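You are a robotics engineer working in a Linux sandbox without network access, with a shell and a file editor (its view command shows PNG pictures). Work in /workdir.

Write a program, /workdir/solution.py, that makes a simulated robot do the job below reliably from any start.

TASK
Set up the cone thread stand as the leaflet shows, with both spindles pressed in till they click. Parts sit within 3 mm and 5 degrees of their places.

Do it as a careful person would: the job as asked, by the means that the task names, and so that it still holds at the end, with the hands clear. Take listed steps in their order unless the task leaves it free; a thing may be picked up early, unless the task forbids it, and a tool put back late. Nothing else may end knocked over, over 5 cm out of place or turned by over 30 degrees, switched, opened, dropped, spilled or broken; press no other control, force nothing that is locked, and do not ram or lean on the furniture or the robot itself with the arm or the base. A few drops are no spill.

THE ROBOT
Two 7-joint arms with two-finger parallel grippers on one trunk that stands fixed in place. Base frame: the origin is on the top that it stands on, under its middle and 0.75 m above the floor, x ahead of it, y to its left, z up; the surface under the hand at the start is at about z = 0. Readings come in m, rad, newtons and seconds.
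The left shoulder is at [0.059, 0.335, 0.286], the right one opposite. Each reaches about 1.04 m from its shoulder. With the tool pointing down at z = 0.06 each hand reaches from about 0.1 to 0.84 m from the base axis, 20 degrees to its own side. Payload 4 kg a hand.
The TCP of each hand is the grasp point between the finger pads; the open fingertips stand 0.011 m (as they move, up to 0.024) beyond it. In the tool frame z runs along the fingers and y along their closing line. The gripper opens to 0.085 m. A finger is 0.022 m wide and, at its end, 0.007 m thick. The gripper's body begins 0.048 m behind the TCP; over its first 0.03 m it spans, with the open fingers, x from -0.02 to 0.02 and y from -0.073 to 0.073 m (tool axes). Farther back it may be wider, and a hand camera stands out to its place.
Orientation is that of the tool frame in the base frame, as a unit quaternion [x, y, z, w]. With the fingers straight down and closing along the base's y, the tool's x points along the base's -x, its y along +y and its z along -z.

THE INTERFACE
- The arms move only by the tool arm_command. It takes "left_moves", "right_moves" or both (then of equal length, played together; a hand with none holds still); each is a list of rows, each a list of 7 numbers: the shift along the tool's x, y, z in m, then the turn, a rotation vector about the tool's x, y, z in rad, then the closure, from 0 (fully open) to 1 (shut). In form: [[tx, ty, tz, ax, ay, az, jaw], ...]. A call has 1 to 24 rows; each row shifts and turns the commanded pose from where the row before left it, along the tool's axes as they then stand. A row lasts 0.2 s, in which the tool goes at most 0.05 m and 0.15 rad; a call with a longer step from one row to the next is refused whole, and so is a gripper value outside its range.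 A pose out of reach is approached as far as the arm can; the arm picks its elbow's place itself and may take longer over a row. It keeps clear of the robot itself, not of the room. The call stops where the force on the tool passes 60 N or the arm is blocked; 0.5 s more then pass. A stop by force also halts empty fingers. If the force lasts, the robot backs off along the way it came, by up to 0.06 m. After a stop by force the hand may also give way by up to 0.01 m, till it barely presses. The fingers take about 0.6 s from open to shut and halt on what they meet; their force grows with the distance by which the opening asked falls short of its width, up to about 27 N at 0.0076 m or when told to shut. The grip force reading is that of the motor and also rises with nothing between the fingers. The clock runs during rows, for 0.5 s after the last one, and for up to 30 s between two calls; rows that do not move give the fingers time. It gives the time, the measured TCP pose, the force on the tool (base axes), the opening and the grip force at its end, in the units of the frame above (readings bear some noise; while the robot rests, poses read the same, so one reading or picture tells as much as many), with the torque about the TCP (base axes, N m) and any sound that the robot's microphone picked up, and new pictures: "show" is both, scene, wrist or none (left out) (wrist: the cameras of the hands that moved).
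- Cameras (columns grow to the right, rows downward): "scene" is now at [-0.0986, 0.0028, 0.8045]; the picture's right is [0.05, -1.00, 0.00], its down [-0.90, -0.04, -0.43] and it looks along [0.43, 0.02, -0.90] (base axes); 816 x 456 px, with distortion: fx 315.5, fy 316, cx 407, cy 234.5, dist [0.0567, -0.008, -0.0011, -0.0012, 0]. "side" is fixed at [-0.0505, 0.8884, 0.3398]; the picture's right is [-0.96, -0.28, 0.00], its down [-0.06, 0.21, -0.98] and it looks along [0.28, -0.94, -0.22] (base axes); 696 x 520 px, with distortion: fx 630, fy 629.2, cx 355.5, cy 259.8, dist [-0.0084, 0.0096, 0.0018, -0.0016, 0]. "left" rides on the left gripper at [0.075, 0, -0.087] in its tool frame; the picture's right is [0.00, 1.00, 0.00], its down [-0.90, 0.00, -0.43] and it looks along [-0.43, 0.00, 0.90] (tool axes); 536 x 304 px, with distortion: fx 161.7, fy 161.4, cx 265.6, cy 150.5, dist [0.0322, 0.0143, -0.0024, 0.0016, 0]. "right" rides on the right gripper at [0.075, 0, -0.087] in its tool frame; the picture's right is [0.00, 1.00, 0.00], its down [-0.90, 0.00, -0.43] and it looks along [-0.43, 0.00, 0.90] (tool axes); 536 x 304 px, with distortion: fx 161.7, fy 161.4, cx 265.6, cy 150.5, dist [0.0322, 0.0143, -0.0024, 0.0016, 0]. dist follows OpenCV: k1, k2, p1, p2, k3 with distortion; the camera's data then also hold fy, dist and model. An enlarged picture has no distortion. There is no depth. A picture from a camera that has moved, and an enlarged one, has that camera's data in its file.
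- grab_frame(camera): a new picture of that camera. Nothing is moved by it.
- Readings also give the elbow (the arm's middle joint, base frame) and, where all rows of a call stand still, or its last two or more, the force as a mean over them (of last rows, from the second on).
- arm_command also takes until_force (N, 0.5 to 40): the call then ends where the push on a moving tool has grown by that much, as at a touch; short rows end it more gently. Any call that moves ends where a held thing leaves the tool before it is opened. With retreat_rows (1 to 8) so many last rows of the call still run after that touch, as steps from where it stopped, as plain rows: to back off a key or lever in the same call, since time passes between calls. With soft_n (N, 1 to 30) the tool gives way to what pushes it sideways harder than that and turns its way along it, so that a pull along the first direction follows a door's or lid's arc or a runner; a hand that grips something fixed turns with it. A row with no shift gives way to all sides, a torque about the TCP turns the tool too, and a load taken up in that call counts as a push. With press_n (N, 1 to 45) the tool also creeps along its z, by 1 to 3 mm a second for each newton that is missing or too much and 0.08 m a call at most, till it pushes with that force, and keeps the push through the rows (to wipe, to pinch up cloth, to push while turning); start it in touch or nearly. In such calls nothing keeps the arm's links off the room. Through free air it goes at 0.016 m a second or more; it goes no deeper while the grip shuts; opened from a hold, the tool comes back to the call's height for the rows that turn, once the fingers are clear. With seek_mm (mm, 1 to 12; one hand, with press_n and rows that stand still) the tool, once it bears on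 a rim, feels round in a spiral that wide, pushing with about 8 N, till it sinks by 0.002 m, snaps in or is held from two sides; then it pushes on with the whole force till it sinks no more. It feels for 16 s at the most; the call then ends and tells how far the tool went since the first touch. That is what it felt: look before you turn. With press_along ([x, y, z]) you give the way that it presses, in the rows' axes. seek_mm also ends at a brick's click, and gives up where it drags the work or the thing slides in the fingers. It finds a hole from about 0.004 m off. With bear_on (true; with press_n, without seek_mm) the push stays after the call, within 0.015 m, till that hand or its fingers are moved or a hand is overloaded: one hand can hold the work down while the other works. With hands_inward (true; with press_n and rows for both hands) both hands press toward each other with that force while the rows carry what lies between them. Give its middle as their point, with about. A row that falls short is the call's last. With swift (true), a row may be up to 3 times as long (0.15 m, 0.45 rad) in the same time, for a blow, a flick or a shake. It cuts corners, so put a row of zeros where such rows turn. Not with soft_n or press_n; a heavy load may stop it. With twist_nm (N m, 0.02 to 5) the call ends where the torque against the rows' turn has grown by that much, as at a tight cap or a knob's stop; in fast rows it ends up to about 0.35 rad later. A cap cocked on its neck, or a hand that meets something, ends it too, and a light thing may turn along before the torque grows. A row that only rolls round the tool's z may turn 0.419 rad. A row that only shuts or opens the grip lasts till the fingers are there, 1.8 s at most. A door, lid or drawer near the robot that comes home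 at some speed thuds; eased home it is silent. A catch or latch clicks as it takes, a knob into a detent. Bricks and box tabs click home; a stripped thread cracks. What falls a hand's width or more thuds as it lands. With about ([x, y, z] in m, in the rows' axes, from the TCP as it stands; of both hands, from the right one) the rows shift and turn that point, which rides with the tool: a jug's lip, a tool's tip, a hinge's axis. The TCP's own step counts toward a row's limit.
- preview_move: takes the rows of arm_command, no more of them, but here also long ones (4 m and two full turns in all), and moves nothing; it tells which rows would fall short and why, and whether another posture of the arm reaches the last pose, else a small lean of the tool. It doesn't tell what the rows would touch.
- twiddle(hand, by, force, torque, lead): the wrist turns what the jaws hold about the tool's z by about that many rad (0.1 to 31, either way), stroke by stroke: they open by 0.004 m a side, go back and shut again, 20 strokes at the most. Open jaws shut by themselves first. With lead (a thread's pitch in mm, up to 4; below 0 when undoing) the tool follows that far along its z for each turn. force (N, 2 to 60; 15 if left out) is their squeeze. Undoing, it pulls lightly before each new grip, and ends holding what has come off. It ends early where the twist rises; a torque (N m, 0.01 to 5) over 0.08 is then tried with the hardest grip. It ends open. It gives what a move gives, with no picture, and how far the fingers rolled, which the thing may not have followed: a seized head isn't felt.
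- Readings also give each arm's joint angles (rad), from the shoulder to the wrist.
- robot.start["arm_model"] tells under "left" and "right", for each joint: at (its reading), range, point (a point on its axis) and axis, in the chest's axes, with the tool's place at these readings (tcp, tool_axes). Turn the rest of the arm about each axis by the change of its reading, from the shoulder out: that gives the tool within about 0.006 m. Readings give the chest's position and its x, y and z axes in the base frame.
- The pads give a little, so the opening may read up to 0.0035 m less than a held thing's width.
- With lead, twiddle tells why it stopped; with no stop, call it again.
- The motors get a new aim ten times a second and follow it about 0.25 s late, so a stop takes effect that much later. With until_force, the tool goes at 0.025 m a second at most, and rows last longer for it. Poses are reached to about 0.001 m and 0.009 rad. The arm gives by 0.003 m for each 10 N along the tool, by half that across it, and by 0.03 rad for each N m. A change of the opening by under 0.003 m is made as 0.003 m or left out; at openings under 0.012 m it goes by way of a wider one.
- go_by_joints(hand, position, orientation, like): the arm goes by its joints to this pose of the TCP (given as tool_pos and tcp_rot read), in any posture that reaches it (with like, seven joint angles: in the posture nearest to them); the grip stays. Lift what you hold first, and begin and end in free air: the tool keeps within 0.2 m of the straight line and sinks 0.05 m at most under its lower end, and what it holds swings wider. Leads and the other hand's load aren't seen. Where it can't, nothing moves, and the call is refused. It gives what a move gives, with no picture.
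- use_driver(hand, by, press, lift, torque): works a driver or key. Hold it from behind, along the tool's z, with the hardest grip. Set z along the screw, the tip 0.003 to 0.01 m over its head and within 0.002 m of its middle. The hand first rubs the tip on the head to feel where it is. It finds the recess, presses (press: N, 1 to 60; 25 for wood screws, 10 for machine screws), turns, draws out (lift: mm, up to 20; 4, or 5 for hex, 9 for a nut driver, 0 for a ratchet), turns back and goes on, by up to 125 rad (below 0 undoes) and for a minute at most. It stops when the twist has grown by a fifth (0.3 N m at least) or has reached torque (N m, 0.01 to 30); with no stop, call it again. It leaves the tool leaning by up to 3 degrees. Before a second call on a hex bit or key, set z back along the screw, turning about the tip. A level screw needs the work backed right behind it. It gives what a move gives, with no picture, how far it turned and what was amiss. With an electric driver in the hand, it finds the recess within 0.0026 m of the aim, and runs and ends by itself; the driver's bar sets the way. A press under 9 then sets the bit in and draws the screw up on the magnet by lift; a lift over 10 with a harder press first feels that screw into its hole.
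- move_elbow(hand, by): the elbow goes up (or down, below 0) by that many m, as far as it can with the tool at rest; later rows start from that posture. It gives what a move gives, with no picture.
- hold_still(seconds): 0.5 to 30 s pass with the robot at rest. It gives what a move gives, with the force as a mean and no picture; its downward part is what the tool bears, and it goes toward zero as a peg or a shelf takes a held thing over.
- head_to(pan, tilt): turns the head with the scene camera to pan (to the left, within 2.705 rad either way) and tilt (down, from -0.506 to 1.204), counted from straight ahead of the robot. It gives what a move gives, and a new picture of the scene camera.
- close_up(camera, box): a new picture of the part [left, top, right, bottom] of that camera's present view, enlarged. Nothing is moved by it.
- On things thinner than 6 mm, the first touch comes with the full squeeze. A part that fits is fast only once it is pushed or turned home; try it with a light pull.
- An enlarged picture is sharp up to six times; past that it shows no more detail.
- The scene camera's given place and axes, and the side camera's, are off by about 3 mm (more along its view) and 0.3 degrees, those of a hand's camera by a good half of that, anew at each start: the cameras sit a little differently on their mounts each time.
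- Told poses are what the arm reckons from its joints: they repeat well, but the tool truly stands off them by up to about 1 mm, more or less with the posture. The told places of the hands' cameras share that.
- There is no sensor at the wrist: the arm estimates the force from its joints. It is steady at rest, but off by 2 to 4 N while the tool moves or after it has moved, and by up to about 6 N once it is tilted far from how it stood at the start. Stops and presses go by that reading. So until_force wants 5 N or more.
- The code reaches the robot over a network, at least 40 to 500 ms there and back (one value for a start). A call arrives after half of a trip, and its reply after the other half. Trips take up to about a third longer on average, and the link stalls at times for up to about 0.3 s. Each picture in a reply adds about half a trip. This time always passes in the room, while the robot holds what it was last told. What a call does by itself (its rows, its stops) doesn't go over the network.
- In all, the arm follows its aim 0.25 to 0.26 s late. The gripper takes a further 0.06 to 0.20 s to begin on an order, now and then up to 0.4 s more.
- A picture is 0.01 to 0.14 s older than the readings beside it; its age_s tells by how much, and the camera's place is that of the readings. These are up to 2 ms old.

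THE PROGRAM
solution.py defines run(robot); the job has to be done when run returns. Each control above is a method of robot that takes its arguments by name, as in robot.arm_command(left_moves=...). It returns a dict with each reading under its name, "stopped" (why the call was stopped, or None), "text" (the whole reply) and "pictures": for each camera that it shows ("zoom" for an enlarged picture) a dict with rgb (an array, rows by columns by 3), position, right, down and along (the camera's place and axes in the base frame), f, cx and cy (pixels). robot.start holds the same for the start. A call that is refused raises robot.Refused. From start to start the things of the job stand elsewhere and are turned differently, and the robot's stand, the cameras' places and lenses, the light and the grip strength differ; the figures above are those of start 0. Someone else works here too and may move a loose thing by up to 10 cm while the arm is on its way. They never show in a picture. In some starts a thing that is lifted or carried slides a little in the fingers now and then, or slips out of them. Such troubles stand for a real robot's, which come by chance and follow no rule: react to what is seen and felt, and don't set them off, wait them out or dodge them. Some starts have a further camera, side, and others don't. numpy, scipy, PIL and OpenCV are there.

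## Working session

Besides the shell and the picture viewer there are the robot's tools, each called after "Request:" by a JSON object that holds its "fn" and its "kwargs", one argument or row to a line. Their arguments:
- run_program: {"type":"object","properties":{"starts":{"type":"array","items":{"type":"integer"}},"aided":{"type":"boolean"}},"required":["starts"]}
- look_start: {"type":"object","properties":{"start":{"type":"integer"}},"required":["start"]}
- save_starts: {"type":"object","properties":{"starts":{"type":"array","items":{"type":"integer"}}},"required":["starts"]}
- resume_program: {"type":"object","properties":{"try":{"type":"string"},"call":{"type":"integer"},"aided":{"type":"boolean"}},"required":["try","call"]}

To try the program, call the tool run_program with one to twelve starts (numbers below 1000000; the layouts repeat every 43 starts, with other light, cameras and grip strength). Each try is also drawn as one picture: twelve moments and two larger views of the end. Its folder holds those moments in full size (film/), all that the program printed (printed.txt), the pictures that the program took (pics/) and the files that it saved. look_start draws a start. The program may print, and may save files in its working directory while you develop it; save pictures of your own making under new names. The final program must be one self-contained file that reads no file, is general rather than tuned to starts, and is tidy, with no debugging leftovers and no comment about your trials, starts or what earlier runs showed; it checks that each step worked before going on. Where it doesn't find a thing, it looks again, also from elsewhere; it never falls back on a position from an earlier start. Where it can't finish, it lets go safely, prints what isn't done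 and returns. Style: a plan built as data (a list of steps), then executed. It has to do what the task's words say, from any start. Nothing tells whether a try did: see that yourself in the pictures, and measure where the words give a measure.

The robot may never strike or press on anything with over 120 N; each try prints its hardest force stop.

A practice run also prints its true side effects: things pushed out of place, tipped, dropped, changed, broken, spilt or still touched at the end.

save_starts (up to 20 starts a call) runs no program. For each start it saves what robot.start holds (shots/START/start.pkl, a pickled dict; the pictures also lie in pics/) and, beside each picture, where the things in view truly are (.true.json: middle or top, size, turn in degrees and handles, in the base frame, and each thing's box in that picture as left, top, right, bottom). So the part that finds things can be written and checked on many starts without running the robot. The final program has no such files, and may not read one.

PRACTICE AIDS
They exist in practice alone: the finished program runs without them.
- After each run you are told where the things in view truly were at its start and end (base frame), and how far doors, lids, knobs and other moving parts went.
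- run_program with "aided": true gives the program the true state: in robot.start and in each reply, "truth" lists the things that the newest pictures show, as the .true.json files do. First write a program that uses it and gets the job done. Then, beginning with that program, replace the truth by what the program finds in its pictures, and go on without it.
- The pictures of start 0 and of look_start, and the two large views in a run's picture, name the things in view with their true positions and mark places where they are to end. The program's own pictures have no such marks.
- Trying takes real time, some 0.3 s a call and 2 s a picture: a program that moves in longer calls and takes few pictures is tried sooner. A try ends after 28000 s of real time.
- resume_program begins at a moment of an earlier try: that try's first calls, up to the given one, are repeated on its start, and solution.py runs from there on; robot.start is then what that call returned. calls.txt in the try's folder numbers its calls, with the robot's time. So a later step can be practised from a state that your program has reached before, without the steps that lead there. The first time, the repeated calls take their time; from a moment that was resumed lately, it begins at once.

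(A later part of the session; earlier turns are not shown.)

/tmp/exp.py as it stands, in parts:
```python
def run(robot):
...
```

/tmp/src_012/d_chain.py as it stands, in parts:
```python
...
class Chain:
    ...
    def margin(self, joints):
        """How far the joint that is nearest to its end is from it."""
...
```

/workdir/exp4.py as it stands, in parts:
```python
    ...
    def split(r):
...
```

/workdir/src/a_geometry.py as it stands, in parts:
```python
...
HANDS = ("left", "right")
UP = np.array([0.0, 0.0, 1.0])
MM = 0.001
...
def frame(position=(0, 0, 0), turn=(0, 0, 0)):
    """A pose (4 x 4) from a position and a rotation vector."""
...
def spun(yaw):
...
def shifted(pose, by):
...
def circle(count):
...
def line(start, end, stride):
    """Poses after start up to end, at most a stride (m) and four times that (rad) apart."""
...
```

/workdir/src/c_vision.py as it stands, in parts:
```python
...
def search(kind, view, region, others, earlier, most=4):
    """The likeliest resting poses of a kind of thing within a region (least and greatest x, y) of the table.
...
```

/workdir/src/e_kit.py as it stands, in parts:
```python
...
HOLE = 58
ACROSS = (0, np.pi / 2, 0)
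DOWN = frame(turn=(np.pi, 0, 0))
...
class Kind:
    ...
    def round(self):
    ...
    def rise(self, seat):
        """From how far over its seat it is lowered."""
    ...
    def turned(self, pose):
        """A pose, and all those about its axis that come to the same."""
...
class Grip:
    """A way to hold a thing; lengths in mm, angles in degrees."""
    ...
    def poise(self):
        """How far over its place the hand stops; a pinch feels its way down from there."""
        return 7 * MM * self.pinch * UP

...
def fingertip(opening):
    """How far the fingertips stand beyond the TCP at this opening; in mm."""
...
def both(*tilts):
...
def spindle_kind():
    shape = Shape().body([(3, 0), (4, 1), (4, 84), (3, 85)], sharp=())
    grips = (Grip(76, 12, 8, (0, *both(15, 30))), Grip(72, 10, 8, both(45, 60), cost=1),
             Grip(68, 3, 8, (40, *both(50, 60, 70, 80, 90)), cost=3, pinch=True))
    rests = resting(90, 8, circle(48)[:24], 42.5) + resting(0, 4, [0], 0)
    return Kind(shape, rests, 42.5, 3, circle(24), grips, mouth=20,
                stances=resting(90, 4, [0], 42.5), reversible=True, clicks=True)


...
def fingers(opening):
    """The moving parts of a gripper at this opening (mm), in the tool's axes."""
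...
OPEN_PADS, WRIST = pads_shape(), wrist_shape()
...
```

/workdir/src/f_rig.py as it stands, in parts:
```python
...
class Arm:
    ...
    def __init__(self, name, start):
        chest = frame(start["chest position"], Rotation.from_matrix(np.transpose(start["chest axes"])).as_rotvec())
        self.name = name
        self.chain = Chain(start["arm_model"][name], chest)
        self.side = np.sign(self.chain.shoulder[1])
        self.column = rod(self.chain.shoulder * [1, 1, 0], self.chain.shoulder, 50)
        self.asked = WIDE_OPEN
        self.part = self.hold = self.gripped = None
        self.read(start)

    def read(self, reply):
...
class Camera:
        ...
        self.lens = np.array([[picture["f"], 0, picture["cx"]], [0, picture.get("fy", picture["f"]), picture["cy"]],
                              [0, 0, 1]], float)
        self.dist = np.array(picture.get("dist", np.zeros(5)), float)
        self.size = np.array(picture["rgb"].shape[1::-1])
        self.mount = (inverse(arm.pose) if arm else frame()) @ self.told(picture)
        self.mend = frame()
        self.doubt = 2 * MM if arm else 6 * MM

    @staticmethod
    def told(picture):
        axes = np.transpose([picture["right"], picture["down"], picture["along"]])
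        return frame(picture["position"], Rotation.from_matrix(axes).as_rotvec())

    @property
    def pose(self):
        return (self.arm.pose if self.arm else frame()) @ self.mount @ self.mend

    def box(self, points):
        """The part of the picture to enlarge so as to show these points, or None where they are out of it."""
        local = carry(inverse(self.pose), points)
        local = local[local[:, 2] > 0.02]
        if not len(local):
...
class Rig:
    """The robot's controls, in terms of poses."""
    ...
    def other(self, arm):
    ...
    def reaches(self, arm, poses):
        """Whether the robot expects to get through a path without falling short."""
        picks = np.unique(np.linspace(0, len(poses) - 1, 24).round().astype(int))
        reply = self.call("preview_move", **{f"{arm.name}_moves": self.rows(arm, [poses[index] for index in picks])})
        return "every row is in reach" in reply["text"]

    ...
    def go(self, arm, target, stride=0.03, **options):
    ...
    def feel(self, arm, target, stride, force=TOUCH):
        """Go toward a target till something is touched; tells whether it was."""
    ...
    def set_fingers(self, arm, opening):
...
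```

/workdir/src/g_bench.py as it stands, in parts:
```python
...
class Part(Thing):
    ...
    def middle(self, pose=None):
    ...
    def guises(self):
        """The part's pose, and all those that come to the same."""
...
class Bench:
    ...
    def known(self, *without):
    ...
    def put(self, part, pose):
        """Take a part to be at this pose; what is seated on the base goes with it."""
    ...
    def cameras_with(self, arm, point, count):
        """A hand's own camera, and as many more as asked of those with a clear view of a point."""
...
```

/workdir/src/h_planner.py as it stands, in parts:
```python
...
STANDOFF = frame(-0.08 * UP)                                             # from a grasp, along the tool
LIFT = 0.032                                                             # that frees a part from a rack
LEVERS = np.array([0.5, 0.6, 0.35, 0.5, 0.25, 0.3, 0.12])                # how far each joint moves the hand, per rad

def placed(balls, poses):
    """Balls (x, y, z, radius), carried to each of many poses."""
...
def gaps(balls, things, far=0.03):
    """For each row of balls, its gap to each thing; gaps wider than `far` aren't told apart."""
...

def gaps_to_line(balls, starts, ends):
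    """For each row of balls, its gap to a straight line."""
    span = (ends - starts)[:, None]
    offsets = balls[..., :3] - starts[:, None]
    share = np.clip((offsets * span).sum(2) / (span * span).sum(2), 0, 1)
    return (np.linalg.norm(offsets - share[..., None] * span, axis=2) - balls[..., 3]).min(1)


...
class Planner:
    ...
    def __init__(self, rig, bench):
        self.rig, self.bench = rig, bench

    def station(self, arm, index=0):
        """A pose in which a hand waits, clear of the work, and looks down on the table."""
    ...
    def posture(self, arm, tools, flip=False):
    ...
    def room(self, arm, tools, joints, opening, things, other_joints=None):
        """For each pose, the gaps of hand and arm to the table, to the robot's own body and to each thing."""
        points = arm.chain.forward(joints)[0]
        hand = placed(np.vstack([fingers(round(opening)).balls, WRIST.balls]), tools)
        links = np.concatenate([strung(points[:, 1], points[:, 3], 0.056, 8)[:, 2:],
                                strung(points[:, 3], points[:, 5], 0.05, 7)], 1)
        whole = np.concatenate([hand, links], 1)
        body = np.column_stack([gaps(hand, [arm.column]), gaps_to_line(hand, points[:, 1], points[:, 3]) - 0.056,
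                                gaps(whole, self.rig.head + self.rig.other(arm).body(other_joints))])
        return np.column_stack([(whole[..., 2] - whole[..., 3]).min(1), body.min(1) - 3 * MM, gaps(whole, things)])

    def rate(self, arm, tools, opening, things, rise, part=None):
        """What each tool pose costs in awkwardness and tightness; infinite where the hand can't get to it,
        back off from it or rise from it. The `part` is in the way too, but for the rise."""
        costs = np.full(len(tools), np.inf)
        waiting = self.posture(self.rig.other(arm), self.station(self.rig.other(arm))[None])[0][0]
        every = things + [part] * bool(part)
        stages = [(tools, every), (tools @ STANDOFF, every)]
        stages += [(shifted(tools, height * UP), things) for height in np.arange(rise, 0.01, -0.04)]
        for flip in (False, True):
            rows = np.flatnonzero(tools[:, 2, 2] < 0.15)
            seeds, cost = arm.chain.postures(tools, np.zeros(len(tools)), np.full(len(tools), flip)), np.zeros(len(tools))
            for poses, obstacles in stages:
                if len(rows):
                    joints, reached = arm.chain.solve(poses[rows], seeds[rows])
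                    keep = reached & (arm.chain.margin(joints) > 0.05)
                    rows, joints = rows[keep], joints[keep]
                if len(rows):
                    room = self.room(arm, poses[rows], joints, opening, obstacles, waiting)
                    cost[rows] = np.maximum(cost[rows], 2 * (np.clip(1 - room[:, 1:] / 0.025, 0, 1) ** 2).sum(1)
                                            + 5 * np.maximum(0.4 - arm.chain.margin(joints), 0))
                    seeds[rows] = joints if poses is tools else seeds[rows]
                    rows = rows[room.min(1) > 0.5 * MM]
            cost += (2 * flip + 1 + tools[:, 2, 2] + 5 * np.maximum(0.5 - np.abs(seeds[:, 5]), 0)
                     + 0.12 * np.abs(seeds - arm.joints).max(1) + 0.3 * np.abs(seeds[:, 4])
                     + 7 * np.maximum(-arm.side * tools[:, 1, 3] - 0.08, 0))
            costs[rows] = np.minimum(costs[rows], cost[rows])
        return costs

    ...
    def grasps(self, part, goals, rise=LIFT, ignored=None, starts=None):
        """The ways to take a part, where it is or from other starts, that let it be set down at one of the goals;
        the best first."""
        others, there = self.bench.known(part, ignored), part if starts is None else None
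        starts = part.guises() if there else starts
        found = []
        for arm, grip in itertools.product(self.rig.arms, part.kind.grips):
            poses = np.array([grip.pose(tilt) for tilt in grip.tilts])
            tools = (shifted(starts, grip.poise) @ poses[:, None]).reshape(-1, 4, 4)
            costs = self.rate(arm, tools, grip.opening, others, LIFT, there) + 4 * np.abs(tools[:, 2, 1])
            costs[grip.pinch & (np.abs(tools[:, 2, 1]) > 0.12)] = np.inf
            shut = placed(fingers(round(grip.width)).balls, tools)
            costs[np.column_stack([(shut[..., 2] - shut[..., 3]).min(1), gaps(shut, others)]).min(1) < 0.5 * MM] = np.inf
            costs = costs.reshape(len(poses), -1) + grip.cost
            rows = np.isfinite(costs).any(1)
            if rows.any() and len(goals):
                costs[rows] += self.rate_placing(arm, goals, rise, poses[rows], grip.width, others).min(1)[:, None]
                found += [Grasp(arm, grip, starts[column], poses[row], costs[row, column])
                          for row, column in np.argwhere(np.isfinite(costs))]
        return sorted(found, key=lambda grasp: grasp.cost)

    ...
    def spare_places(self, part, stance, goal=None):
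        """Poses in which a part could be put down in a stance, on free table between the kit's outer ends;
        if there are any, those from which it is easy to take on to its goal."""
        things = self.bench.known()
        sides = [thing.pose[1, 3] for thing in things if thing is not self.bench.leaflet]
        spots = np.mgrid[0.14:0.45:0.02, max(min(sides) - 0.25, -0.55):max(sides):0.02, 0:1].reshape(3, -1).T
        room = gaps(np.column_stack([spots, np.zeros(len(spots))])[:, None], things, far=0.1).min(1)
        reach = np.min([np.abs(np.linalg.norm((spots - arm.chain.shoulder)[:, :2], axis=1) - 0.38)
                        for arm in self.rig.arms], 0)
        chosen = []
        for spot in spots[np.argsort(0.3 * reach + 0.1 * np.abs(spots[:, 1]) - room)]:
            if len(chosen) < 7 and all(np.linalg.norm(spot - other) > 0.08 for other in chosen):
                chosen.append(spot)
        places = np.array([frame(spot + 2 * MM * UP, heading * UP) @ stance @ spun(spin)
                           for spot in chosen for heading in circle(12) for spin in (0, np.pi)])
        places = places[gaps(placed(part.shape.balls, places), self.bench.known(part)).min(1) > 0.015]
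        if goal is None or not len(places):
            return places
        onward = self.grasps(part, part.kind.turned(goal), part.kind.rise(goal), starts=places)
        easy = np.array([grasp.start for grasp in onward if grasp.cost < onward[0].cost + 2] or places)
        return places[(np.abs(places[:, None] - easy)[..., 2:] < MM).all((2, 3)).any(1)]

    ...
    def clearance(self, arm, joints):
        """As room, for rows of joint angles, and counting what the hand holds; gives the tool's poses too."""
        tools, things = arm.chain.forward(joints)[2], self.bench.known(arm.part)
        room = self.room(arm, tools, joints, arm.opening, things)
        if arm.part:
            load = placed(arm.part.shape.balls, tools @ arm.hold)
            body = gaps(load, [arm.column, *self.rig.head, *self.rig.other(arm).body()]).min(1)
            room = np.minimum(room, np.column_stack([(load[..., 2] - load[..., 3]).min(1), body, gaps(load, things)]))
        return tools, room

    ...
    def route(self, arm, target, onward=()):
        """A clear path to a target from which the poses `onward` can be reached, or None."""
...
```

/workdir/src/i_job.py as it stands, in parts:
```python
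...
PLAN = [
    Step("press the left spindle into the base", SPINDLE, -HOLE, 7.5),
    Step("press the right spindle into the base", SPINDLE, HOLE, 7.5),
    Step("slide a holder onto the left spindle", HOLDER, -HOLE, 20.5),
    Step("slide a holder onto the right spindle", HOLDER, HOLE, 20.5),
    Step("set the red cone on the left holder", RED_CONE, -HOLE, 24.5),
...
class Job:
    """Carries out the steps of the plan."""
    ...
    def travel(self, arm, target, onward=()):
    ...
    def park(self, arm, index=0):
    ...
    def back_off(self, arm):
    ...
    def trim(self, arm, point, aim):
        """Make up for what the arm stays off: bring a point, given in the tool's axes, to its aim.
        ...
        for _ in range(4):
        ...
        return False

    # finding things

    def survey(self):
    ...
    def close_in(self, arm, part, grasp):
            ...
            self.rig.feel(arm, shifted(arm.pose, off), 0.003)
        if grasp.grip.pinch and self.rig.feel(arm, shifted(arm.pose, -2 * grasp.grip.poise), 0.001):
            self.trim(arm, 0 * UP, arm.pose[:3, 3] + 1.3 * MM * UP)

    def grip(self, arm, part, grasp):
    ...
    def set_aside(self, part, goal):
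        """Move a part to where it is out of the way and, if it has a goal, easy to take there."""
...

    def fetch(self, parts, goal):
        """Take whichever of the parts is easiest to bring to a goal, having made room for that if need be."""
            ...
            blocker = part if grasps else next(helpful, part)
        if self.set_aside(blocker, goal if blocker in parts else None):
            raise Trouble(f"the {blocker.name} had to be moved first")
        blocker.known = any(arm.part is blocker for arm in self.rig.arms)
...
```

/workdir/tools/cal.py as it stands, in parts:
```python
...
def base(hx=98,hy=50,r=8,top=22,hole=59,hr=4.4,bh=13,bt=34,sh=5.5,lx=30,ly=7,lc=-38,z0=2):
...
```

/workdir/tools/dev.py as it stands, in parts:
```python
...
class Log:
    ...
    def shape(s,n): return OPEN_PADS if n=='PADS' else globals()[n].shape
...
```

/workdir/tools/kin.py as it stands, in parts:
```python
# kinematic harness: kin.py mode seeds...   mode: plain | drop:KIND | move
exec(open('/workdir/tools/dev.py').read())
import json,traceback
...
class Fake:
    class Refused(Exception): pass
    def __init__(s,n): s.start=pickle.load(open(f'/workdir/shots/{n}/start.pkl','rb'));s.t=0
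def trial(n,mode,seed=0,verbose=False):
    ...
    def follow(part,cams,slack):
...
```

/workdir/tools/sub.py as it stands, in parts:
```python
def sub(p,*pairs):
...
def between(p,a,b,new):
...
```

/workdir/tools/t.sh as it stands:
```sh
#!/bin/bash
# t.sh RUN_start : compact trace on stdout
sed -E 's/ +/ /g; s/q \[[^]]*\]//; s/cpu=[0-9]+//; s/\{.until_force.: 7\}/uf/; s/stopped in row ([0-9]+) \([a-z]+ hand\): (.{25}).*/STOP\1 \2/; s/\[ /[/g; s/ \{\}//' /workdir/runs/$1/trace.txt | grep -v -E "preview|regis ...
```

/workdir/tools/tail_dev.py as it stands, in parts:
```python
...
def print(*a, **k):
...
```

```bash
cd /workdir && cat > /tmp/pr.py <<'EOF'
exec(open('/workdir/tools/dev.py').read())
import collections
D=pickle.load(open('/workdir/runs/021_start21/probe.pkl','rb'))
class Fake:
    def __init__(s,n): s.start=pickle.load(open(f'/workdir/shots/{n}/start.pkl','rb'))
rig=Rig(Fake(21))
cnt=collections.Counter()
rows=[]
for d in D:
    t=d['text']; ok='every row is in reach' in t
    m=re.search(r'fall short: rows? ([\d, -]+).*?\((row (\d+): ([^;]*); short by ([\d.]+) m and ([\d.]+) rad)',t)
    n=len(d['path'])
    first=int(m.group(3)) if m else None
    cnt[(ok, m.group(4) if m else t[:60], 'late' if first and first>n-4 else 'early')]+=1
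    d['ok']=ok;d['first']=first;d['short']=float(m.group(5)) if m else 0;d['why']=m.group(4) if m else ''
for k,v in cnt.items(): print(k,v)
print([d['text'][:500] for d in D if not d['ok']][:2])
pickle.dump(D,open('/tmp/probe.pkl','wb'))
for d in D:
    arm=rig.arms[HANDS.index(d['arm'])]
    i=(d['first'] or len(d['path']))-1
    tool=d['path'][i]
    near='col' if np.linalg.norm(d['path'][-1][:2,3]-rig.arms[1].chain.shoulder[:2])<0.1901 and np.linalg.norm(d['path'][-1][:2,3])>0.1901 else 'head'
    fb=placed(fingers(d['opening']).balls,tool[None]);wb=placed(WRIST.balls,tool[None])
    T=[rig.arms[1].column] if near=='col' else rig.head
    rows.append((near,d['opening'],d['arm'],d['ok'],d['short'],gaps(fb,T,.2).min(),gaps(wb,T,.2).min(),i,d['why']))
for near in('col','head'):
  for op in (0,76):
    print(near,op)
    R=[r for r in rows if r[0]==near and r[1]==op and (r[3] or 'body' in r[8])]
    for lo in range(0,70,5):
        S=[r for r in R if lo<=1000*min(r[5],r[6])<lo+5]
        if S: print('  gap',lo,'fingers-near ok/bad',sum(r[3] for r in S if r[5]<r[6]),sum(not r[3] for r in S if r[5]<r[6]),' wrist-near',sum(r[3] for r in S if r[5]>=r[6]),sum(not r[3] for r in S if r[5]>=r[6]))
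EOF
OMP_NUM_THREADS=1 python3 /tmp/pr.py
```

```text
(False, 'the arm would meet the other arm', 'early') 52
(True, 'every row is in reach', 'early') 508
(False, "the arm would meet the robot's body", 'late') 22
(False, "the arm would meet the robot's body", 'early') 18
['left hand would fall short: row 15, 16, 17, 18, 19, 20, 21, 22, 23, 24 (row 15: the arm would meet the other arm; short by 0.036 m and 0.087 rad; another posture of the arm reaches the last pose)', 'left hand would fall short: row 16, 17, 18, 19, 20, 21, 22, 23, 24 (row 16: the arm would meet the other arm; short by 0.028 m and 0.017 rad; another posture of the arm reaches the last pose)']
col 0
  gap 0 fingers-near ok/bad 0 5  wrist-near 1 0
  gap 5 fingers-near ok/bad 10 8  wrist-near 3 0
  gap 10 fingers-near ok/bad 13 0  wrist-near 6 0
  gap 15 fingers-near ok/bad 8 0  wrist-near 2 0
  gap 20 fingers-near ok/bad 22 0  wrist-near 3 0
  gap 25 fingers-near ok/bad 10 0  wrist-near 6 0
  gap 30 fingers-near ok/bad 2 0  wrist-near 4 0
  gap 35 fingers-near ok/bad 9 0  wrist-near 0 0
  gap 40 fingers-near ok/bad 5 0  wrist-near 0 0
  gap 45 fingers-near ok/bad 6 0  wrist-near 2 0
  gap 50 fingers-near ok/bad 6 0  wrist-near 1 0
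  gap 55 fingers-near ok/bad 3 0  wrist-near 3 0
  gap 60 fingers-near ok/bad 7 0  wrist-near 3 0
  gap 65 fingers-near ok/bad 1 0  wrist-near 2 0
col 76
  gap 0 fingers-near ok/bad 0 2  wrist-near 0 1
  gap 5 fingers-near ok/bad 3 8  wrist-near 3 1
  gap 10 fingers-near ok/bad 10 0  wrist-near 6 0
  gap 15 fingers-near ok/bad 17 0  wrist-near 8 0
  gap 20 fingers-near ok/bad 13 0  wrist-near 6 0
  gap 25 fingers-near ok/bad 14 0  wrist-near 10 0
  gap 30 fingers-near ok/bad 6 0  wrist-near 2 0
  gap 35 fingers-near ok/bad 4 0  wrist-near 2 0
  gap 40 fingers-near ok/bad 7 0  wrist-near 1 0
  gap 45 fingers-near ok/bad 3 0  wrist-near 1 0
  gap 50 fingers-near ok/bad 5 0  wrist-near 1 0
  gap 55 fingers-near ok/bad 10 0  wrist-near 1 0
  gap 60 fingers-near ok/bad 8 0  wrist-near 2 0
  gap 65 fingers-near ok/bad 2 0  wrist-near 1 0
head 0
  gap 0 fingers-near ok/bad 2 0  wrist-near 1 0
  gap 5 fingers-near ok/bad 8 0  wrist-near 5 0
  gap 10 fingers-near ok/bad 5 0  wrist-near 2 0
  gap 15 fingers-near ok/bad 7 0  wrist-near 6 0
  gap 20 fingers-near ok/bad 1 0  wrist-near 4 0
  gap 25 fingers-near ok/bad 8 0  wrist-near 2 0
  gap 30 fingers-near ok/bad 6 0  wrist-near 2 0
  gap 35 fingers-near ok/bad 2 0  wrist-near 1 0
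  gap 40 fingers-near ok/bad 1 0  wrist-near 2 0
  gap 45 fingers-near ok/bad 1 0  wrist-near 1 0
  gap 50 fingers-near ok/bad 2 0  wrist-near 2 0
  gap 55 fingers-near ok/bad 1 0  wrist-near 0 0
  gap 60 fingers-near ok/bad 2 0  wrist-near 0 0
  gap 65 fingers-near ok/bad 0 0  wrist-near 1 0
head 76
  gap 0 fingers-near ok/bad 3 0  wrist-near 3 0
  gap 5 fingers-near ok/bad 11 0  wrist-near 3 0
  gap 10 fingers-near ok/bad 8 0  wrist-near 4 0
  gap 15 fingers-near ok/bad 7 0  wrist-near 3 0
  gap 20 fingers-near ok/bad 7 0  wrist-near 6 0
  gap 25 fingers-near ok/bad 4 0  wrist-near 2 0
  gap 30 fingers-near ok/bad 1 0  wrist-near 0 0
  gap 40 fingers-near ok/bad 2 0  wrist-near 0 0
  gap 45 fingers-near ok/bad 2 0  wrist-near 0 0
  gap 55 fingers-near ok/bad 4 0  wrist-near 1 0
  gap 60 fingers-near ok/bad 2 0  wrist-near 0 0
  gap 65 fingers-near ok/bad 2 0  wrist-near 0 0
```

```bash
cd /workdir && cat tools/dev.py | head -30; cat tools/sub.py; cat > tools/case.py <<'EOF'
# case.py: rebuild a logged failure as a Job with a fake robot.  case(run, done_steps, kind name, fit index)
exec(open('/workdir/tools/dev.py').read())
class Fake:
    class Refused(Exception): pass
    def __init__(s,n): s.start=pickle.load(open(f'/workdir/shots/{n}/start.pkl','rb'))
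def case(run,done,name,index):
    L=pickle.load(open(f'/workdir/runs/{run}/log.pkl','rb'));n=int(run.split('start')[1])%43
    job=Job(Fake(n));b=job.bench
    for p,(nm,k,pose) in zip(b.parts,L['survey']): b.put(p,pose)
    for step in PLAN[:done]:
        p=[p for p in b.parts if p.kind is step.kind and p.seat is None][0];p.seat=step.seat
    b.put(b.base,b.base.pose)
    part=[p for p in b.parts if p.name==name and p.seat is None][0]
    b.put(part,L['fits'][index]['out'][0])
    for arm in job.rig.arms:
        arm.pose=job.planner.station(arm);arm.joints=job.planner.posture(arm,arm.pose[None])[0][0]
    job.rig.reaches=lambda *a:True
    return job,part
EOF
tools/t.sh 020_start54 | grep -B3 "no way" | cut -c1-170 | head -12
cat > /tmp/c.py <<'EOF'
exec(open('/workdir/tools/case.py').read())
job,part=case('020_start54',1,'spindle',225);P=job.planner;step=PLAN[1]
print(part.pose.round(3))
goal=job.bench.base.pose@step.seat
print(len(P.grasps(part,part.kind.turned(goal),part.kind.rise(goal))))
others=job.bench.known(part);starts=part.guises()
for arm,grip in itertools.product(job.rig.arms,part.kind.grips):
    poses=np.array([grip.pose(t) for t in grip.tilts]);tools=(shifted(starts,grip.poise)@poses[:,None]).reshape(-1,4,4)
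    c=P.rate(arm,tools,grip.opening,others,LIFT,part);lev=~(grip.pinch&(np.abs(tools[:,2,1])>.12))
    shut=placed(fingers(round(grip.width)).balls,tools);ok=np.column_stack([(shut[...,2]-shut[...,3]).min(1),gaps(shut,others)]).min(1)>=.5*MM
    print(arm.name,grip.height,np.isfinite(c).sum(),(np.isfinite(c)&lev).sum(),(np.isfinite(c)&lev&ok).sum())
    for i in np.flatnonzero(np.isfinite(c)&lev&ok): print('   ',grip.tilts[i//len(starts)],tools[i,:3,3].round(3),tools[i,:3,2].round(2),c[i].round(1))
pl=P.spare_places(part,part.kind.stances[0]);print(len(pl),len(P.grasps(part,pl)))
EOF
OMP_NUM_THREADS=1 python3 /tmp/c.py
```

```text
import glob,pickle,sys,time,os
for _f in sorted(glob.glob('/workdir/src/*.py')): exec(compile(open(_f).read(),_f,'exec'))
from PIL import Image
np.set_printoptions(precision=3,suppress=True,linewidth=170)
def campose(p):
    T=np.eye(4);T[:3,:3]=Rotation.from_matrix(np.array([p['right'],p['down'],p['along']]).T).as_matrix();T[:3,3]=p['position'];return T
def mkview(p,doubt=0.0): return View(p['cam'],p,campose(p),doubt)
def dataset(): return {int(f.split('start')[1].split('/')[0]):pickle.load(open(f,'rb')) for f in sorted(glob.glob('/workdir/runs/009_*/log.pkl')+glob.glob('/workdir/runs/010_*/log.pkl')) if 'start16' not in f}
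def truth(d,name): return [t for t in d['start']['truth'] if t['name']==name]
def tpose(t,z=0): return frame([t['centre'][0],t['centre'][1],z],UP*t['yaw']*DEG)
def overlay(view,items,k=2,crop=None,mask=False):
    im=view.rgb.astype(np.uint8).copy()
    if mask: im[np.isfinite(view.screen)]//=2
    im=cv2.resize(im,None,fx=k,fy=k,interpolation=cv2.INTER_CUBIC);allp=[]
    for shape,pose,col in items:
        o=Outline.of(shape,pose,view);px=view.project(o.points)[0];allp.append(px)
        for u in px:
            if np.abs(u).max()<5000: cv2.circle(im,tuple(int(round(c*16)) for c in (u+0.5)*k-0.5),12,col,-1,cv2.LINE_AA,4)
    if crop is not None and allp:
        px=np.concatenate(allp)*k;lo=np.maximum(px.min(0)-crop,0).astype(int);hi=(px.max(0)+crop).astype(int)
        c=im[lo[1]:max(hi[1],0),lo[0]:max(hi[0],0)]
        if c.size: im=c
    return im
def sheet(ims,path,W=1600):
    x=y=h=0;pos=[]
    for im in ims:
        if x+im.shape[1]>W and x>0: x=0;y+=h;h=0
        pos.append((x,y));x+=im.shape[1]+2;h=max(h,im.shape[0]+2)
    m=Image.new('RGB',(W,y+h))
    for im,p in zip(ims,pos): m.paste(Image.fromarray(im),p)
def sub(p,*pairs):
    p='/workdir/'+p;s=open(p).read()
    for a,b in pairs:
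        assert s.count(a)==1,(p,a,s.count(a))
        s=s.replace(a,b)
    open(p,'w').write(s)
def between(p,a,b,new):
    p='/workdir/'+p;s=open(p).read();i=s.index(a);j=s.index(b,i) if b else len(s);open(p,'w').write(s[:i]+new+s[j:])
 fit244 gauge SPINDLE ['r85', 's86', 'l87'] q0.65/0.65 [0.71 0.64 0.61] [0.7 1. 1. ] at [196.3 -236. 6.2] moved [-0.1 0.2 -0.4] lean 0.5
 seated [0.18 0.06 -0.41] 0.5 [0.71 0.64 0.61]
done: press the left spindle into the base
press the right spindle into the base: no way to move the spindle
--
 fit275 spot SPINDLE ['r98', 's99'] q0.46/0.46 [0.84 0.12] [0.9 1. ] at [251. -376.3 10.5] moved [0.9 0.5 2.9] lean 94.4
 fit278 spot SPINDLE ['s100', 'r101'] q0.57/0.57 [0.75 0.41] [0.94 1. ] at [209.4 -319.3 13.2] moved [5.7 -2.7 -11.6] lean 79.7
 fit281 spot SPINDLE ['s102', 'r103'] q0.66/0.66 [0.79 0.55] [0.92 1. ] at [214.5 -323.2 0.2] moved [4.3 -1.2 -8.6] lean 77.3
press the right spindle into the base: no way to move the spindle
--
 fit320 spot SPINDLE ['s118', 'r119'] q0.44/0.44 [0.32 0.54] [0.84 1. ] at [213.8 -305.2 2.5] moved [-4.2 1.2 -6.2] lean 81.0
 fit323 spot SPINDLE ['s120', 'r121'] q0.55/0.55 [0.72 0.4 ] [0.92 1. ] at [209.3 -319.2 13.4] moved [5.6 -2.7 -11.5] lean 79.9
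[[ 0.062 -0.974  0.217  0.214]
 [ 0.215  0.225  0.95  -0.323]
 [-0.975 -0.012  0.223 -0.   ]
 [ 0.     0.     0.     1.   ]]
0
left 76 0 0 0
left 72 0 0 0
left 68 0 0 0
right 76 0 0 0
right 72 0 0 0
right 68 1 0 0
168 0
```

```bash
cd /workdir && cat > /tmp/c.py <<'EOF'
exec(open('/workdir/tools/case.py').read())
import collections
job,part=case('020_start54',1,'spindle',281);P=job.planner;step=PLAN[1]
others=job.bench.known(part);starts=part.guises()
names=['table','body']+[o.name for o in others]+['self']
for arm,grip in itertools.product(job.rig.arms,part.kind.grips):
    poses=np.array([grip.pose(t) for t in grip.tilts]);tools=(shifted(starts,grip.poise)@poses[:,None]).reshape(-1,4,4)
    idx=np.flatnonzero((np.abs(tools[:,2,1])<.12)&(tools[:,2,2]<0.15))
    waiting=P.posture(job.rig.other(arm),P.station(job.rig.other(arm))[None])[0][0]
    for i in idx:
        j,ok=P.posture(arm,tools[i][None]);room=P.room(arm,tools[i][None],j,grip.opening,others+[part],waiting)[0]
        if grip.pinch: print(arm.name,grip.tilts[i//len(starts)],tools[i,:3,3].round(3),tools[i,:3,2].round(2),ok,arm.chain.margin(j).round(2),[(names[k],round(1000*room[k])) for k in np.flatnonzero(room<0.002)])
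EOF
OMP_NUM_THREADS=1 python3 /tmp/c.py; python3 tools/sf.py 020_start54 281 2>&1 | tail -2; head -20 tools/sf.py
```

```text
left 40 [ 0.231 -0.252  0.045] [-0.13 -0.59 -0.8 ] [ True] [0.69] [('base', 2), ('spindle', -8)]
left 40 [ 0.215 -0.322  0.029] [ 0.2   0.87 -0.46] [False] [-0.27] [('body', -71), ('red cone', -26), ('blue cone', -8)]
left 50 [ 0.23  -0.257  0.046] [-0.1  -0.45 -0.89] [ True] [0.83] [('base', 2), ('spindle', -9)]
left 50 [ 0.216 -0.319  0.031] [ 0.18  0.78 -0.61] [False] [-0.19] [('body', -81), ('blue cone', -3)]
left -50 [ 0.23  -0.257  0.046] [-0.1  -0.45 -0.89] [ True] [0.83] [('base', 2), ('spindle', -9)]
left -50 [ 0.216 -0.319  0.031] [ 0.18  0.78 -0.61] [False] [-0.19] [('body', -81), ('mast board', -4), ('red cone', -22), ('blue cone', -3)]
left 60 [ 0.229 -0.261  0.046] [-0.07 -0.29 -0.95] [ True] [1.01] [('base', 1), ('spindle', -9)]
left 60 [ 0.216 -0.315  0.033] [ 0.15  0.66 -0.73] [False] [-0.1] [('body', -49)]
left -60 [ 0.229 -0.261  0.046] [-0.07 -0.29 -0.95] [ True] [0.75] [('base', 1), ('spindle', -9)]
left -60 [ 0.216 -0.315  0.033] [ 0.15  0.66 -0.73] [False] [-0.1] [('body', -48), ('red cone', -5)]
left 70 [ 0.228 -0.266  0.045] [-0.03 -0.12 -0.99] [ True] [1.23] [('base', 1), ('spindle', -3)]
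left 70 [ 0.217 -0.31   0.034] [ 0.12  0.53 -0.84] [False] [0.01] [('body', -19)]
left -70 [ 0.228 -0.266  0.045] [-0.03 -0.12 -0.99] [ True] [0.5] [('base', 1), ('spindle', -3)]
left -70 [ 0.217 -0.31   0.034] [ 0.12  0.53 -0.84] [False] [0.01] [('body', -19)]
left 80 [ 0.227 -0.27   0.043] [ 0.01  0.05 -1.  ] [ True] [0.93] [('base', 0)]
left 80 [ 0.218 -0.306  0.035] [ 0.09  0.38 -0.92] [False] [-0.02] []
left -80 [ 0.227 -0.27   0.043] [ 0.01  0.05 -1.  ] [ True] [0.39] [('base', 0)]
left -80 [ 0.218 -0.306  0.035] [ 0.09  0.38 -0.92] [False] [0.01] []
left 90 [ 0.226 -0.274  0.04 ] [ 0.05  0.21 -0.98] [ True] [0.6] [('base', -4)]
left 90 [ 0.22  -0.301  0.034] [ 0.05  0.21 -0.98] [ True] [0.33] []
left -90 [ 0.226 -0.274  0.04 ] [ 0.05  0.21 -0.98] [ True] [0.34] [('base', -4)]
left -90 [ 0.22  -0.301  0.034] [ 0.05  0.21 -0.98] [ True] [0.45] []
right 40 [ 0.231 -0.252  0.045] [-0.13 -0.59 -0.8 ] [ True] [0.03] [('base', 2), ('spindle', -8)]
right 40 [ 0.215 -0.322  0.029] [ 0.2   0.87 -0.46] [ True] [0.16] [('red cone', -26), ('blue cone', -8)]
right 50 [ 0.23  -0.257  0.046] [-0.1  -0.45 -0.89] [ True] [0.07] [('base', 2), ('spindle', -9)]
right 50 [ 0.216 -0.319  0.031] [ 0.18  0.78 -0.61] [ True] [0.05] [('blue cone', -3)]
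right -50 [ 0.23  -0.257  0.046] [-0.1  -0.45 -0.89] [ True] [0.16] [('base', 2), ('spindle', -9)]
right -50 [ 0.216 -0.319  0.031] [ 0.18  0.78 -0.61] [ True] [0.05] [('mast board', -4), ('red cone', -22), ('blue cone', -3)]
right 60 [ 0.229 -0.261  0.046] [-0.07 -0.29 -0.95] [ True] [0.03] [('base', 1), ('spindle', -9)]
right 60 [ 0.216 -0.315  0.033] [ 0.15  0.66 -0.73] [ True] [-0.08] []
right -60 [ 0.229 -0.261  0.046] [-0.07 -0.29 -0.95] [ True] [0.03] [('base', 1), ('spindle', -9)]
right -60 [ 0.216 -0.315  0.033] [ 0.15  0.66 -0.73] [ True] [-0.08] [('red cone', -5)]
right 70 [ 0.228 -0.266  0.045] [-0.03 -0.12 -0.99] [ True] [-0.09] [('base', 1), ('spindle', -3)]
right 70 [ 0.217 -0.31   0.034] [ 0.12  0.53 -0.84] [ True] [-0.18] []
right -70 [ 0.228 -0.266  0.045] [-0.03 -0.12 -0.99] [ True] [-0.09] [('base', 1), ('spindle', -3)]
right -70 [ 0.217 -0.31   0.034] [ 0.12  0.53 -0.84] [ True] [-0.18] []
right 80 [ 0.227 -0.27   0.043] [ 0.01  0.05 -1.  ] [ True] [-0.2] [('base', 0)]
right 80 [ 0.218 -0.306  0.035] [ 0.09  0.38 -0.92] [ True] [-0.26] []
right -80 [ 0.227 -0.27   0.043] [ 0.01  0.05 -1.  ] [ True] [-0.2] [('base', 0)]
right -80 [ 0.218 -0.306  0.035] [ 0.09  0.38 -0.92] [ True] [-0.26] []
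right 90 [ 0.226 -0.274  0.04 ] [ 0.05  0.21 -0.98] [ True] [-0.28] [('base', -4)]
right 90 [ 0.22  -0.301  0.034] [ 0.05  0.21 -0.98] [ True] [-0.29] []
right -90 [ 0.226 -0.274  0.04 ] [ 0.05  0.21 -0.98] [ True] [-0.28] [('base', -4)]
right -90 [ 0.22  -0.301  0.034] [ 0.05  0.21 -0.98] [ True] [-0.29] []
# sf.py START|RUN_start fit indices... -> /tmp/o.png
exec(open('/workdir/tools/dev.py').read())
L=Log(sys.argv[1]);ims=[]
for a in sys.argv[2:]:
    if a[0]=='v': ims.append(L.view(int(a[1:])).rgb.astype(np.uint8))
    else: ims+=L.draw(int(a.rstrip('r')),refit=a.endswith('r'))
sheet([cv2.resize(i,(530,300),interpolation=cv2.INTER_AREA) if i.shape[1]>540 else i[:, :530] for i in ims],'/tmp/o.png')
```

```bash
cd /workdir && cp -r src /tmp/src_ctx6_0 && cat > /tmp/e.py <<'EOF'
exec(open('/workdir/tools/sub.py').read())
sub('src/f_rig.py',("self.chain.shoulder, 50)","self.chain.shoulder, 57)"))
sub('src/e_kit.py',("""             Grip(68, 3, 8, (40, *both(50, 60, 70, 80, 90)), cost=3, pinch=True))
""","""             *(Grip(height, 3, 8, (40, *both(50, 60, 70, 80, 90)), cost=cost, pinch=True)
               for height, cost in ((68, 3), (55, 4), (42.5, 5), (78, 5))))
"""))
sub('src/h_planner.py',("""def gaps_to_line(""","""def gap_to_table(balls):
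    return (balls[..., 2] - balls[..., 3]).min(-1)


def gaps_to_line("""),
("np.column_stack([(whole[..., 2] - whole[..., 3]).min(1), body","np.column_stack([gap_to_table(whole), body"),
("np.column_stack([(load[..., 2] - load[..., 3]).min(1), body","np.column_stack([gap_to_table(load), body"),
("""            costs = self.rate(arm, tools, grip.opening, others, LIFT, there) + 4 * np.abs(tools[:, 2, 1])
            costs[grip.pinch & (np.abs(tools[:, 2, 1]) > 0.12)] = np.inf
            shut = placed(fingers(round(grip.width)).balls, tools)
            costs[np.column_stack([(shut[..., 2] - shut[..., 3]).min(1), gaps(shut, others)]).min(1) < 0.5 * MM] = np.inf
            costs = costs.reshape(len(poses), -1) + grip.cost
""","""            skew, lying = np.abs(tools[:, 2, 1]), np.tile(np.abs(starts[:, 2, 2]) < 0.8, len(poses))
            fits = np.flatnonzero(lying & (skew < 0.12) if grip.pinch else skew < 0.8)
            fits = fits[self.fingers_fit(tools[fits], grip.width, others)]
            costs = np.full(len(tools), np.inf)
            costs[fits] = self.rate(arm, tools[fits], grip.opening, others, LIFT, there) + 4 * skew[fits] + grip.cost
            costs = costs.reshape(len(poses), -1)
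"""),
("""    def rate(self, arm,""","""    @staticmethod
    def fingers_fit(tools, opening, things):
        balls = placed(fingers(round(opening)).balls, tools)
        return np.column_stack([gap_to_table(balls), gaps(balls, things)]).min(1) > 0.5 * MM

    def rate(self, arm,"""),
("""    @staticmethod
    def track(""","""    def openness(self, spots, things):
        \"\"\"How free of things, and how easy to reach, each of some spots on the table is.\"\"\"
        room = gaps(np.column_stack([spots, np.zeros(len(spots))])[:, None], things, far=0.1).min(1)
        reach = np.min([np.abs(np.linalg.norm((spots - arm.chain.shoulder)[:, :2], axis=1) - 0.38)
                        for arm in self.rig.arms], 0)
        return room - 0.3 * reach - 0.1 * np.abs(spots[:, 1])

    def shoves(self, part):
        \"\"\"Ways to push a part into the open with shut fingertips, the best first.\"\"\"
        others = self.bench.known(part)
        things = [*others, *self.rig.head, *(arm.column for arm in self.rig.arms)]
        balls = placed(part.shape.balls, part.pose[None])[0]
        decks = [0] + [MM * other.kind.deck for other in others if gaps(balls[None], [other]).min() < 5 * MM]
        floor = min(decks, key=lambda deck: abs(deck - gap_to_table(balls)))
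        feet = balls[gap_to_table(balls[:, None]) < gap_to_table(balls) + 6 * MM]
        found = []
        for heading in circle(24):
            way = np.array([np.cos(heading), np.sin(heading), 0])
            slide = np.array([shifted(part.pose, run * way) for run in np.linspace(0, SHOVE, 8)])
            room = gaps(placed(part.shape.balls, slide), things, far=0.06)
            if (room < np.minimum(room[0], 3 * MM) - 2 * MM).any():
                continue
            *rear, radius = feet[np.argmin(feet[:, :3] @ way - feet[:, 3])]
            tips = (rear * (1 - UP) - (radius + RUN_UP) * way
                    + self.rng.uniform(-1, 1, (150, 1)) * max(0.4 * radius, 7 * MM) * np.cross(UP, way))
            tools = np.array([frame(tip, self.rng.normal(size=3) * [0.5, 0.5, 0]) @ DOWN @ spun(self.rng.uniform(0, 7))
                              @ frame(-MM * fingertip(0) * UP) for tip in tips])
            tools[:, 2, 3] += floor + 0.4 * radius - gap_to_table(placed(fingers(0).balls, tools))
            push = (SHOVE + RUN_UP) * way
            for share in np.linspace(0, 1, 8):
                tools = tools[self.fingers_fit(shifted(tools, share * push), 0, others + [part] * (share == 0))]
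            spot = part.middle(slide[-1])[:3, 3]
            crowding = 6 * ((1 - np.maximum(room[-1], 0) / 0.06) ** 2).sum() + 40 * max(abs(spot[0] - 0.3) - 0.1, 0)
            for arm in self.rig.arms:
                costs = np.maximum(self.rate(arm, tools, 0, others, 0, part), self.rate(arm, shifted(tools, push), 0, others, 0))
                found += [(costs[row] + crowding, arm, tools[row], push) for row in np.argsort(costs)[:2] if costs[row] < np.inf]
        return [shove[1:] for shove in sorted(found, key=lambda shove: shove[0])]

    @staticmethod
    def track("""),
("""        room = gaps(np.column_stack([spots, np.zeros(len(spots))])[:, None], things, far=0.1).min(1)
        reach = np.min([np.abs(np.linalg.norm((spots - arm.chain.shoulder)[:, :2], axis=1) - 0.38)
                        for arm in self.rig.arms], 0)
        chosen = []
        for spot in spots[np.argsort(0.3 * reach + 0.1 * np.abs(spots[:, 1]) - room)]:""","""        room = gaps(np.column_stack([spots, np.zeros(len(spots))])[:, None], things, far=0.1).min(1)
        reach = np.min([np.abs(np.linalg.norm((spots - arm.chain.shoulder)[:, :2], axis=1) - 0.38)
                        for arm in self.rig.arms], 0)
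        chosen = []
        for spot in spots[np.argsort(0.3 * reach + 0.1 * np.abs(spots[:, 1]) - room)]:"""),
("LEVERS =","SHOVE, RUN_UP = 0.06, 0.02                                               # how far a part is pushed, and from where\nLEVERS ="),
("        self.rig, self.bench = rig, bench\n","        self.rig, self.bench = rig, bench\n        self.rng = np.random.default_rng(0)\n"))
between('src/h_planner.py',"    def openness(","    def shoves(","")
sub('src/i_job.py',("""        if grasp.grip.pinch and self.rig.feel(arm, shifted(arm.pose, -2 * grasp.grip.poise), 0.001):
            self.trim(arm, 0 * UP, arm.pose[:3, 3] + 1.3 * MM * UP)
""","""        if grasp.grip.pinch:
            self.skim(arm, 2 * POISE)
"""),
("""    # finding things
""","""    def skim(self, arm, depth):
        \"\"\"Go down by some depth, or till the fingertips are just clear of what they meet.\"\"\"
        if self.rig.feel(arm, shifted(arm.pose, -depth * UP), 0.001):
            self.trim(arm, 0 * UP, arm.pose[:3, 3] + 1.3 * MM * UP)

    # finding things
"""),
("""    def fetch(self""","""    def shove(self, part):
        \"\"\"Push a part that can't be taken where it lies into the open; tells whether there was a way to.\"\"\"
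        for arm, tool, push in [] if part.racked else self.planner.shoves(part)[:12]:
            self.park(self.rig.other(arm))
            self.rig.set_fingers(arm, 0)
            if self.travel(arm, tool @ STANDOFF, line(tool @ STANDOFF, tool, 0.015)):
                before = part.middle()
                self.bench.follow(part, self.bench.cameras_with(arm, before[:3, 3], 1), 3)
                tool = shifted(tool, (part.middle() - before)[:3, 3] * [1, 1, 0] + POISE * UP)
                self.rig.go(arm, tool @ STANDOFF)
                if not self.rig.feel(arm, tool, 0.005):
                    self.skim(arm, POISE + 3 * MM)
                    self.rig.feel(arm, shifted(arm.pose, push), 0.005)
                part.known = False
                self.back_off(arm)
                return True
        return False

    def fetch(self"""),
("""        if self.set_aside(blocker, goal if blocker in parts else None):
            raise""","""        if self.set_aside(blocker, goal if blocker in parts else None) or self.shove(blocker):
            raise"""))
sub('src/e_kit.py',("return 7 * MM * self.pinch * UP","return POISE * self.pinch * UP"),
("ACROSS =","POISE = 7 * MM              # over the table, from where the fingertips feel for it\nACROSS ="))
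EOF
python3 /tmp/e.py && cat > /tmp/c.py <<'EOF'
exec(open('/workdir/tools/case.py').read())
for args in (('020_start54',1,'spindle',281),('020_start64',4,'red cone',219),('020_start66',5,'blue cone',236)):
    job,part=case(*args);P=job.planner;step=PLAN[args[1]]
    goal=job.bench.base.pose@step.seat;t=time.time()
    G=P.grasps(part,part.kind.turned(goal),part.kind.rise(goal));print(args,len(G),round(time.time()-t,1),[(g.arm.name,g.grip.height,round(g.cost,1)) for g in G[:3]])
    t=time.time();pl=P.spare_places(part,part.kind.stances[-1]);G=P.grasps(part,pl);print(' aside',len(G),round(time.time()-t,1),[(g.arm.name,g.grip.height,round(g.cost,1)) for g in G[:3]])
    t=time.time();S=P.shoves(part);print(' shoves',len(S),round(time.time()-t,1),part.middle()[:3,3],part.pose[:3,2])
    for arm,tool,push in S[:4]: print('   ',arm.name,tool[:3,3],tool[:3,2],push,bool(P.route(arm,tool@STANDOFF,line(tool@STANDOFF,tool,.015))))
EOF
OMP_NUM_THREADS=1 python3 /tmp/c.py
```

```text
('020_start54', 1, 'spindle', 281) 2 0.2 [('left', 42.5, np.float64(13.4)), ('left', 42.5, np.float64(13.5))]
 aside 6 0.4 [('left', 42.5, np.float64(9.1)), ('left', 42.5, np.float64(9.2)), ('left', 42.5, np.float64(9.3))]Traceback (most recent call last):
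  File "/tmp/c.py", line 7, in <module>
    t=time.time();S=P.shoves(part);print(' shoves',len(S),round(time.time()-t,1),part.middle()[:3,3],part.pose[:3,2])
                    ~~~~~~~~^^^^^^
  File "/workdir/src/h_planner.py", line 225, in shoves
    tools = tools[self.fingers_fit(shifted(tools, share * push), 0, others + [part] * (share == 0))]
                                                                             ~~~~~~~^~~~~~~~~~~~~~
TypeError: can't multiply sequence by non-int of type 'numpy.bool'
```

```bash
cd /workdir && python3 - <<'EOF'
exec(open('/workdir/tools/sub.py').read())
sub('src/h_planner.py',("""            for share in np.linspace(0, 1, 8):
                tools = tools[self.fingers_fit(shifted(tools, share * push), 0, others + [part] * (share == 0))]
""","""            for share in np.linspace(0, 1, 8):
                tools = tools[self.fingers_fit(shifted(tools, share * push), 0, others)]
"""))
EOF
OMP_NUM_THREADS=1 python3 /tmp/c.py
```

```text
('020_start54', 1, 'spindle', 281) 2 0.2 [('left', 42.5, np.float64(13.4)), ('left', 42.5, np.float64(13.5))]
 aside 6 0.4 [('left', 42.5, np.float64(9.1)), ('left', 42.5, np.float64(9.2)), ('left', 42.5, np.float64(9.3))]
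 shoves 22 1.1 [ 0.224 -0.283  0.01 ] [0.217 0.951 0.22 ]
    right [ 0.203 -0.316  0.026] [-0.523 -0.272 -0.807] [0.077 0.021 0.   ] False
    right [ 0.206 -0.323  0.025] [-0.526 -0.367 -0.767] [0.077 0.021 0.   ] False
    left [ 0.197 -0.322  0.026] [-0.234 -0.05  -0.971] [0.077 0.021 0.   ] False
    right [ 0.204 -0.316  0.026] [-0.512 -0.028 -0.859] [0.08 0.   0.  ] False
('020_start64', 4, 'red cone', 219) 0 0.1 []
 aside 0 0.1 []
 shoves 16 1.4 [ 0.134 -0.282  0.024] [ 0.143 -0.986 -0.088]
    right [ 0.176 -0.342  0.024] [-0.526  0.541 -0.656] [-0.021  0.077  0.   ] True
    right [ 0.171 -0.344  0.026] [-0.745  0.496 -0.446] [-0.021  0.077  0.   ] False
    right [ 0.18  -0.335  0.024] [-0.711  0.24  -0.661] [-0.04   0.069  0.   ] False
    right [ 0.175 -0.349  0.049] [-0.45   0.876 -0.172] [-0.04   0.069  0.   ] False
('020_start66', 5, 'blue cone', 236) 0 0.1 []
 aside 0 0.1 []
 shoves 18 1.3 [ 0.129 -0.36   0.022] [-0.318 -0.944 -0.087]
    right [ 0.144 -0.284  0.024] [-0.654 -0.46  -0.601] [-0.   -0.08  0.  ] False
    right [ 0.141 -0.285  0.022] [-0.699 -0.45  -0.556] [ 0.04  -0.069  0.   ] False
    right [ 0.145 -0.281  0.032] [-0.718 -0.588 -0.373] [ 0.021 -0.077  0.   ] False
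    right [ 0.138 -0.284  0.023] [-0.458 -0.476 -0.751] [ 0.021 -0.077  0.   ] False
```

```bash
cd /workdir && sed -i "s/    for arm,tool,push in S\[:4\]: print/    for arm,tool,push in S[:6]: arm.opening=0;print/" /tmp/c.py && OMP_NUM_THREADS=1 python3 /tmp/c.py
```

```text
('020_start54', 1, 'spindle', 281) 2 0.2 [('left', 42.5, np.float64(13.4)), ('left', 42.5, np.float64(13.5))]
 aside 6 0.4 [('left', 42.5, np.float64(9.1)), ('left', 42.5, np.float64(9.2)), ('left', 42.5, np.float64(9.3))]
 shoves 22 1.1 [ 0.224 -0.283  0.01 ] [0.217 0.951 0.22 ]
    right [ 0.203 -0.316  0.026] [-0.523 -0.272 -0.807] [0.077 0.021 0.   ] True
    right [ 0.206 -0.323  0.025] [-0.526 -0.367 -0.767] [0.077 0.021 0.   ] True
    left [ 0.197 -0.322  0.026] [-0.234 -0.05  -0.971] [0.077 0.021 0.   ] True
    right [ 0.204 -0.316  0.026] [-0.512 -0.028 -0.859] [0.08 0.   0.  ] True
    right [ 0.208 -0.327  0.025] [-0.569 -0.288 -0.77 ] [0.069 0.04  0.   ] True
    right [ 0.205 -0.32   0.026] [-0.572 -0.215 -0.792] [0.08 0.   0.  ] True
('020_start64', 4, 'red cone', 219) 0 0.1 []
 aside 0 0.1 []
 shoves 16 1.4 [ 0.134 -0.282  0.024] [ 0.143 -0.986 -0.088]
    right [ 0.176 -0.342  0.024] [-0.526  0.541 -0.656] [-0.021  0.077  0.   ] True
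    right [ 0.171 -0.344  0.026] [-0.745  0.496 -0.446] [-0.021  0.077  0.   ] True
    right [ 0.18  -0.335  0.024] [-0.711  0.24  -0.661] [-0.04   0.069  0.   ] True
    right [ 0.175 -0.349  0.049] [-0.45   0.876 -0.172] [-0.04   0.069  0.   ] True
    left [ 0.169 -0.33   0.026] [-0.237  0.035 -0.971] [-0.021  0.077  0.   ] False
    left [ 0.167 -0.326  0.026] [-0.213 -0.153 -0.965] [-0.021  0.077  0.   ] True
('020_start66', 5, 'blue cone', 236) 0 0.1 []
 aside 0 0.1 []
 shoves 18 1.3 [ 0.129 -0.36   0.022] [-0.318 -0.944 -0.087]
    right [ 0.144 -0.284  0.024] [-0.654 -0.46  -0.601] [-0.   -0.08  0.  ] True
    right [ 0.141 -0.285  0.022] [-0.699 -0.45  -0.556] [ 0.04  -0.069  0.   ] True
    right [ 0.145 -0.281  0.032] [-0.718 -0.588 -0.373] [ 0.021 -0.077  0.   ] True
    right [ 0.138 -0.284  0.023] [-0.458 -0.476 -0.751] [ 0.021 -0.077  0.   ] True
    right [ 0.144 -0.287  0.026] [-0.591 -0.335 -0.734] [-0.   -0.08  0.  ] True
    right [ 0.092 -0.425  0.04 ] [ 0.121  0.952 -0.28 ] [0.057 0.057 0.   ] True
```

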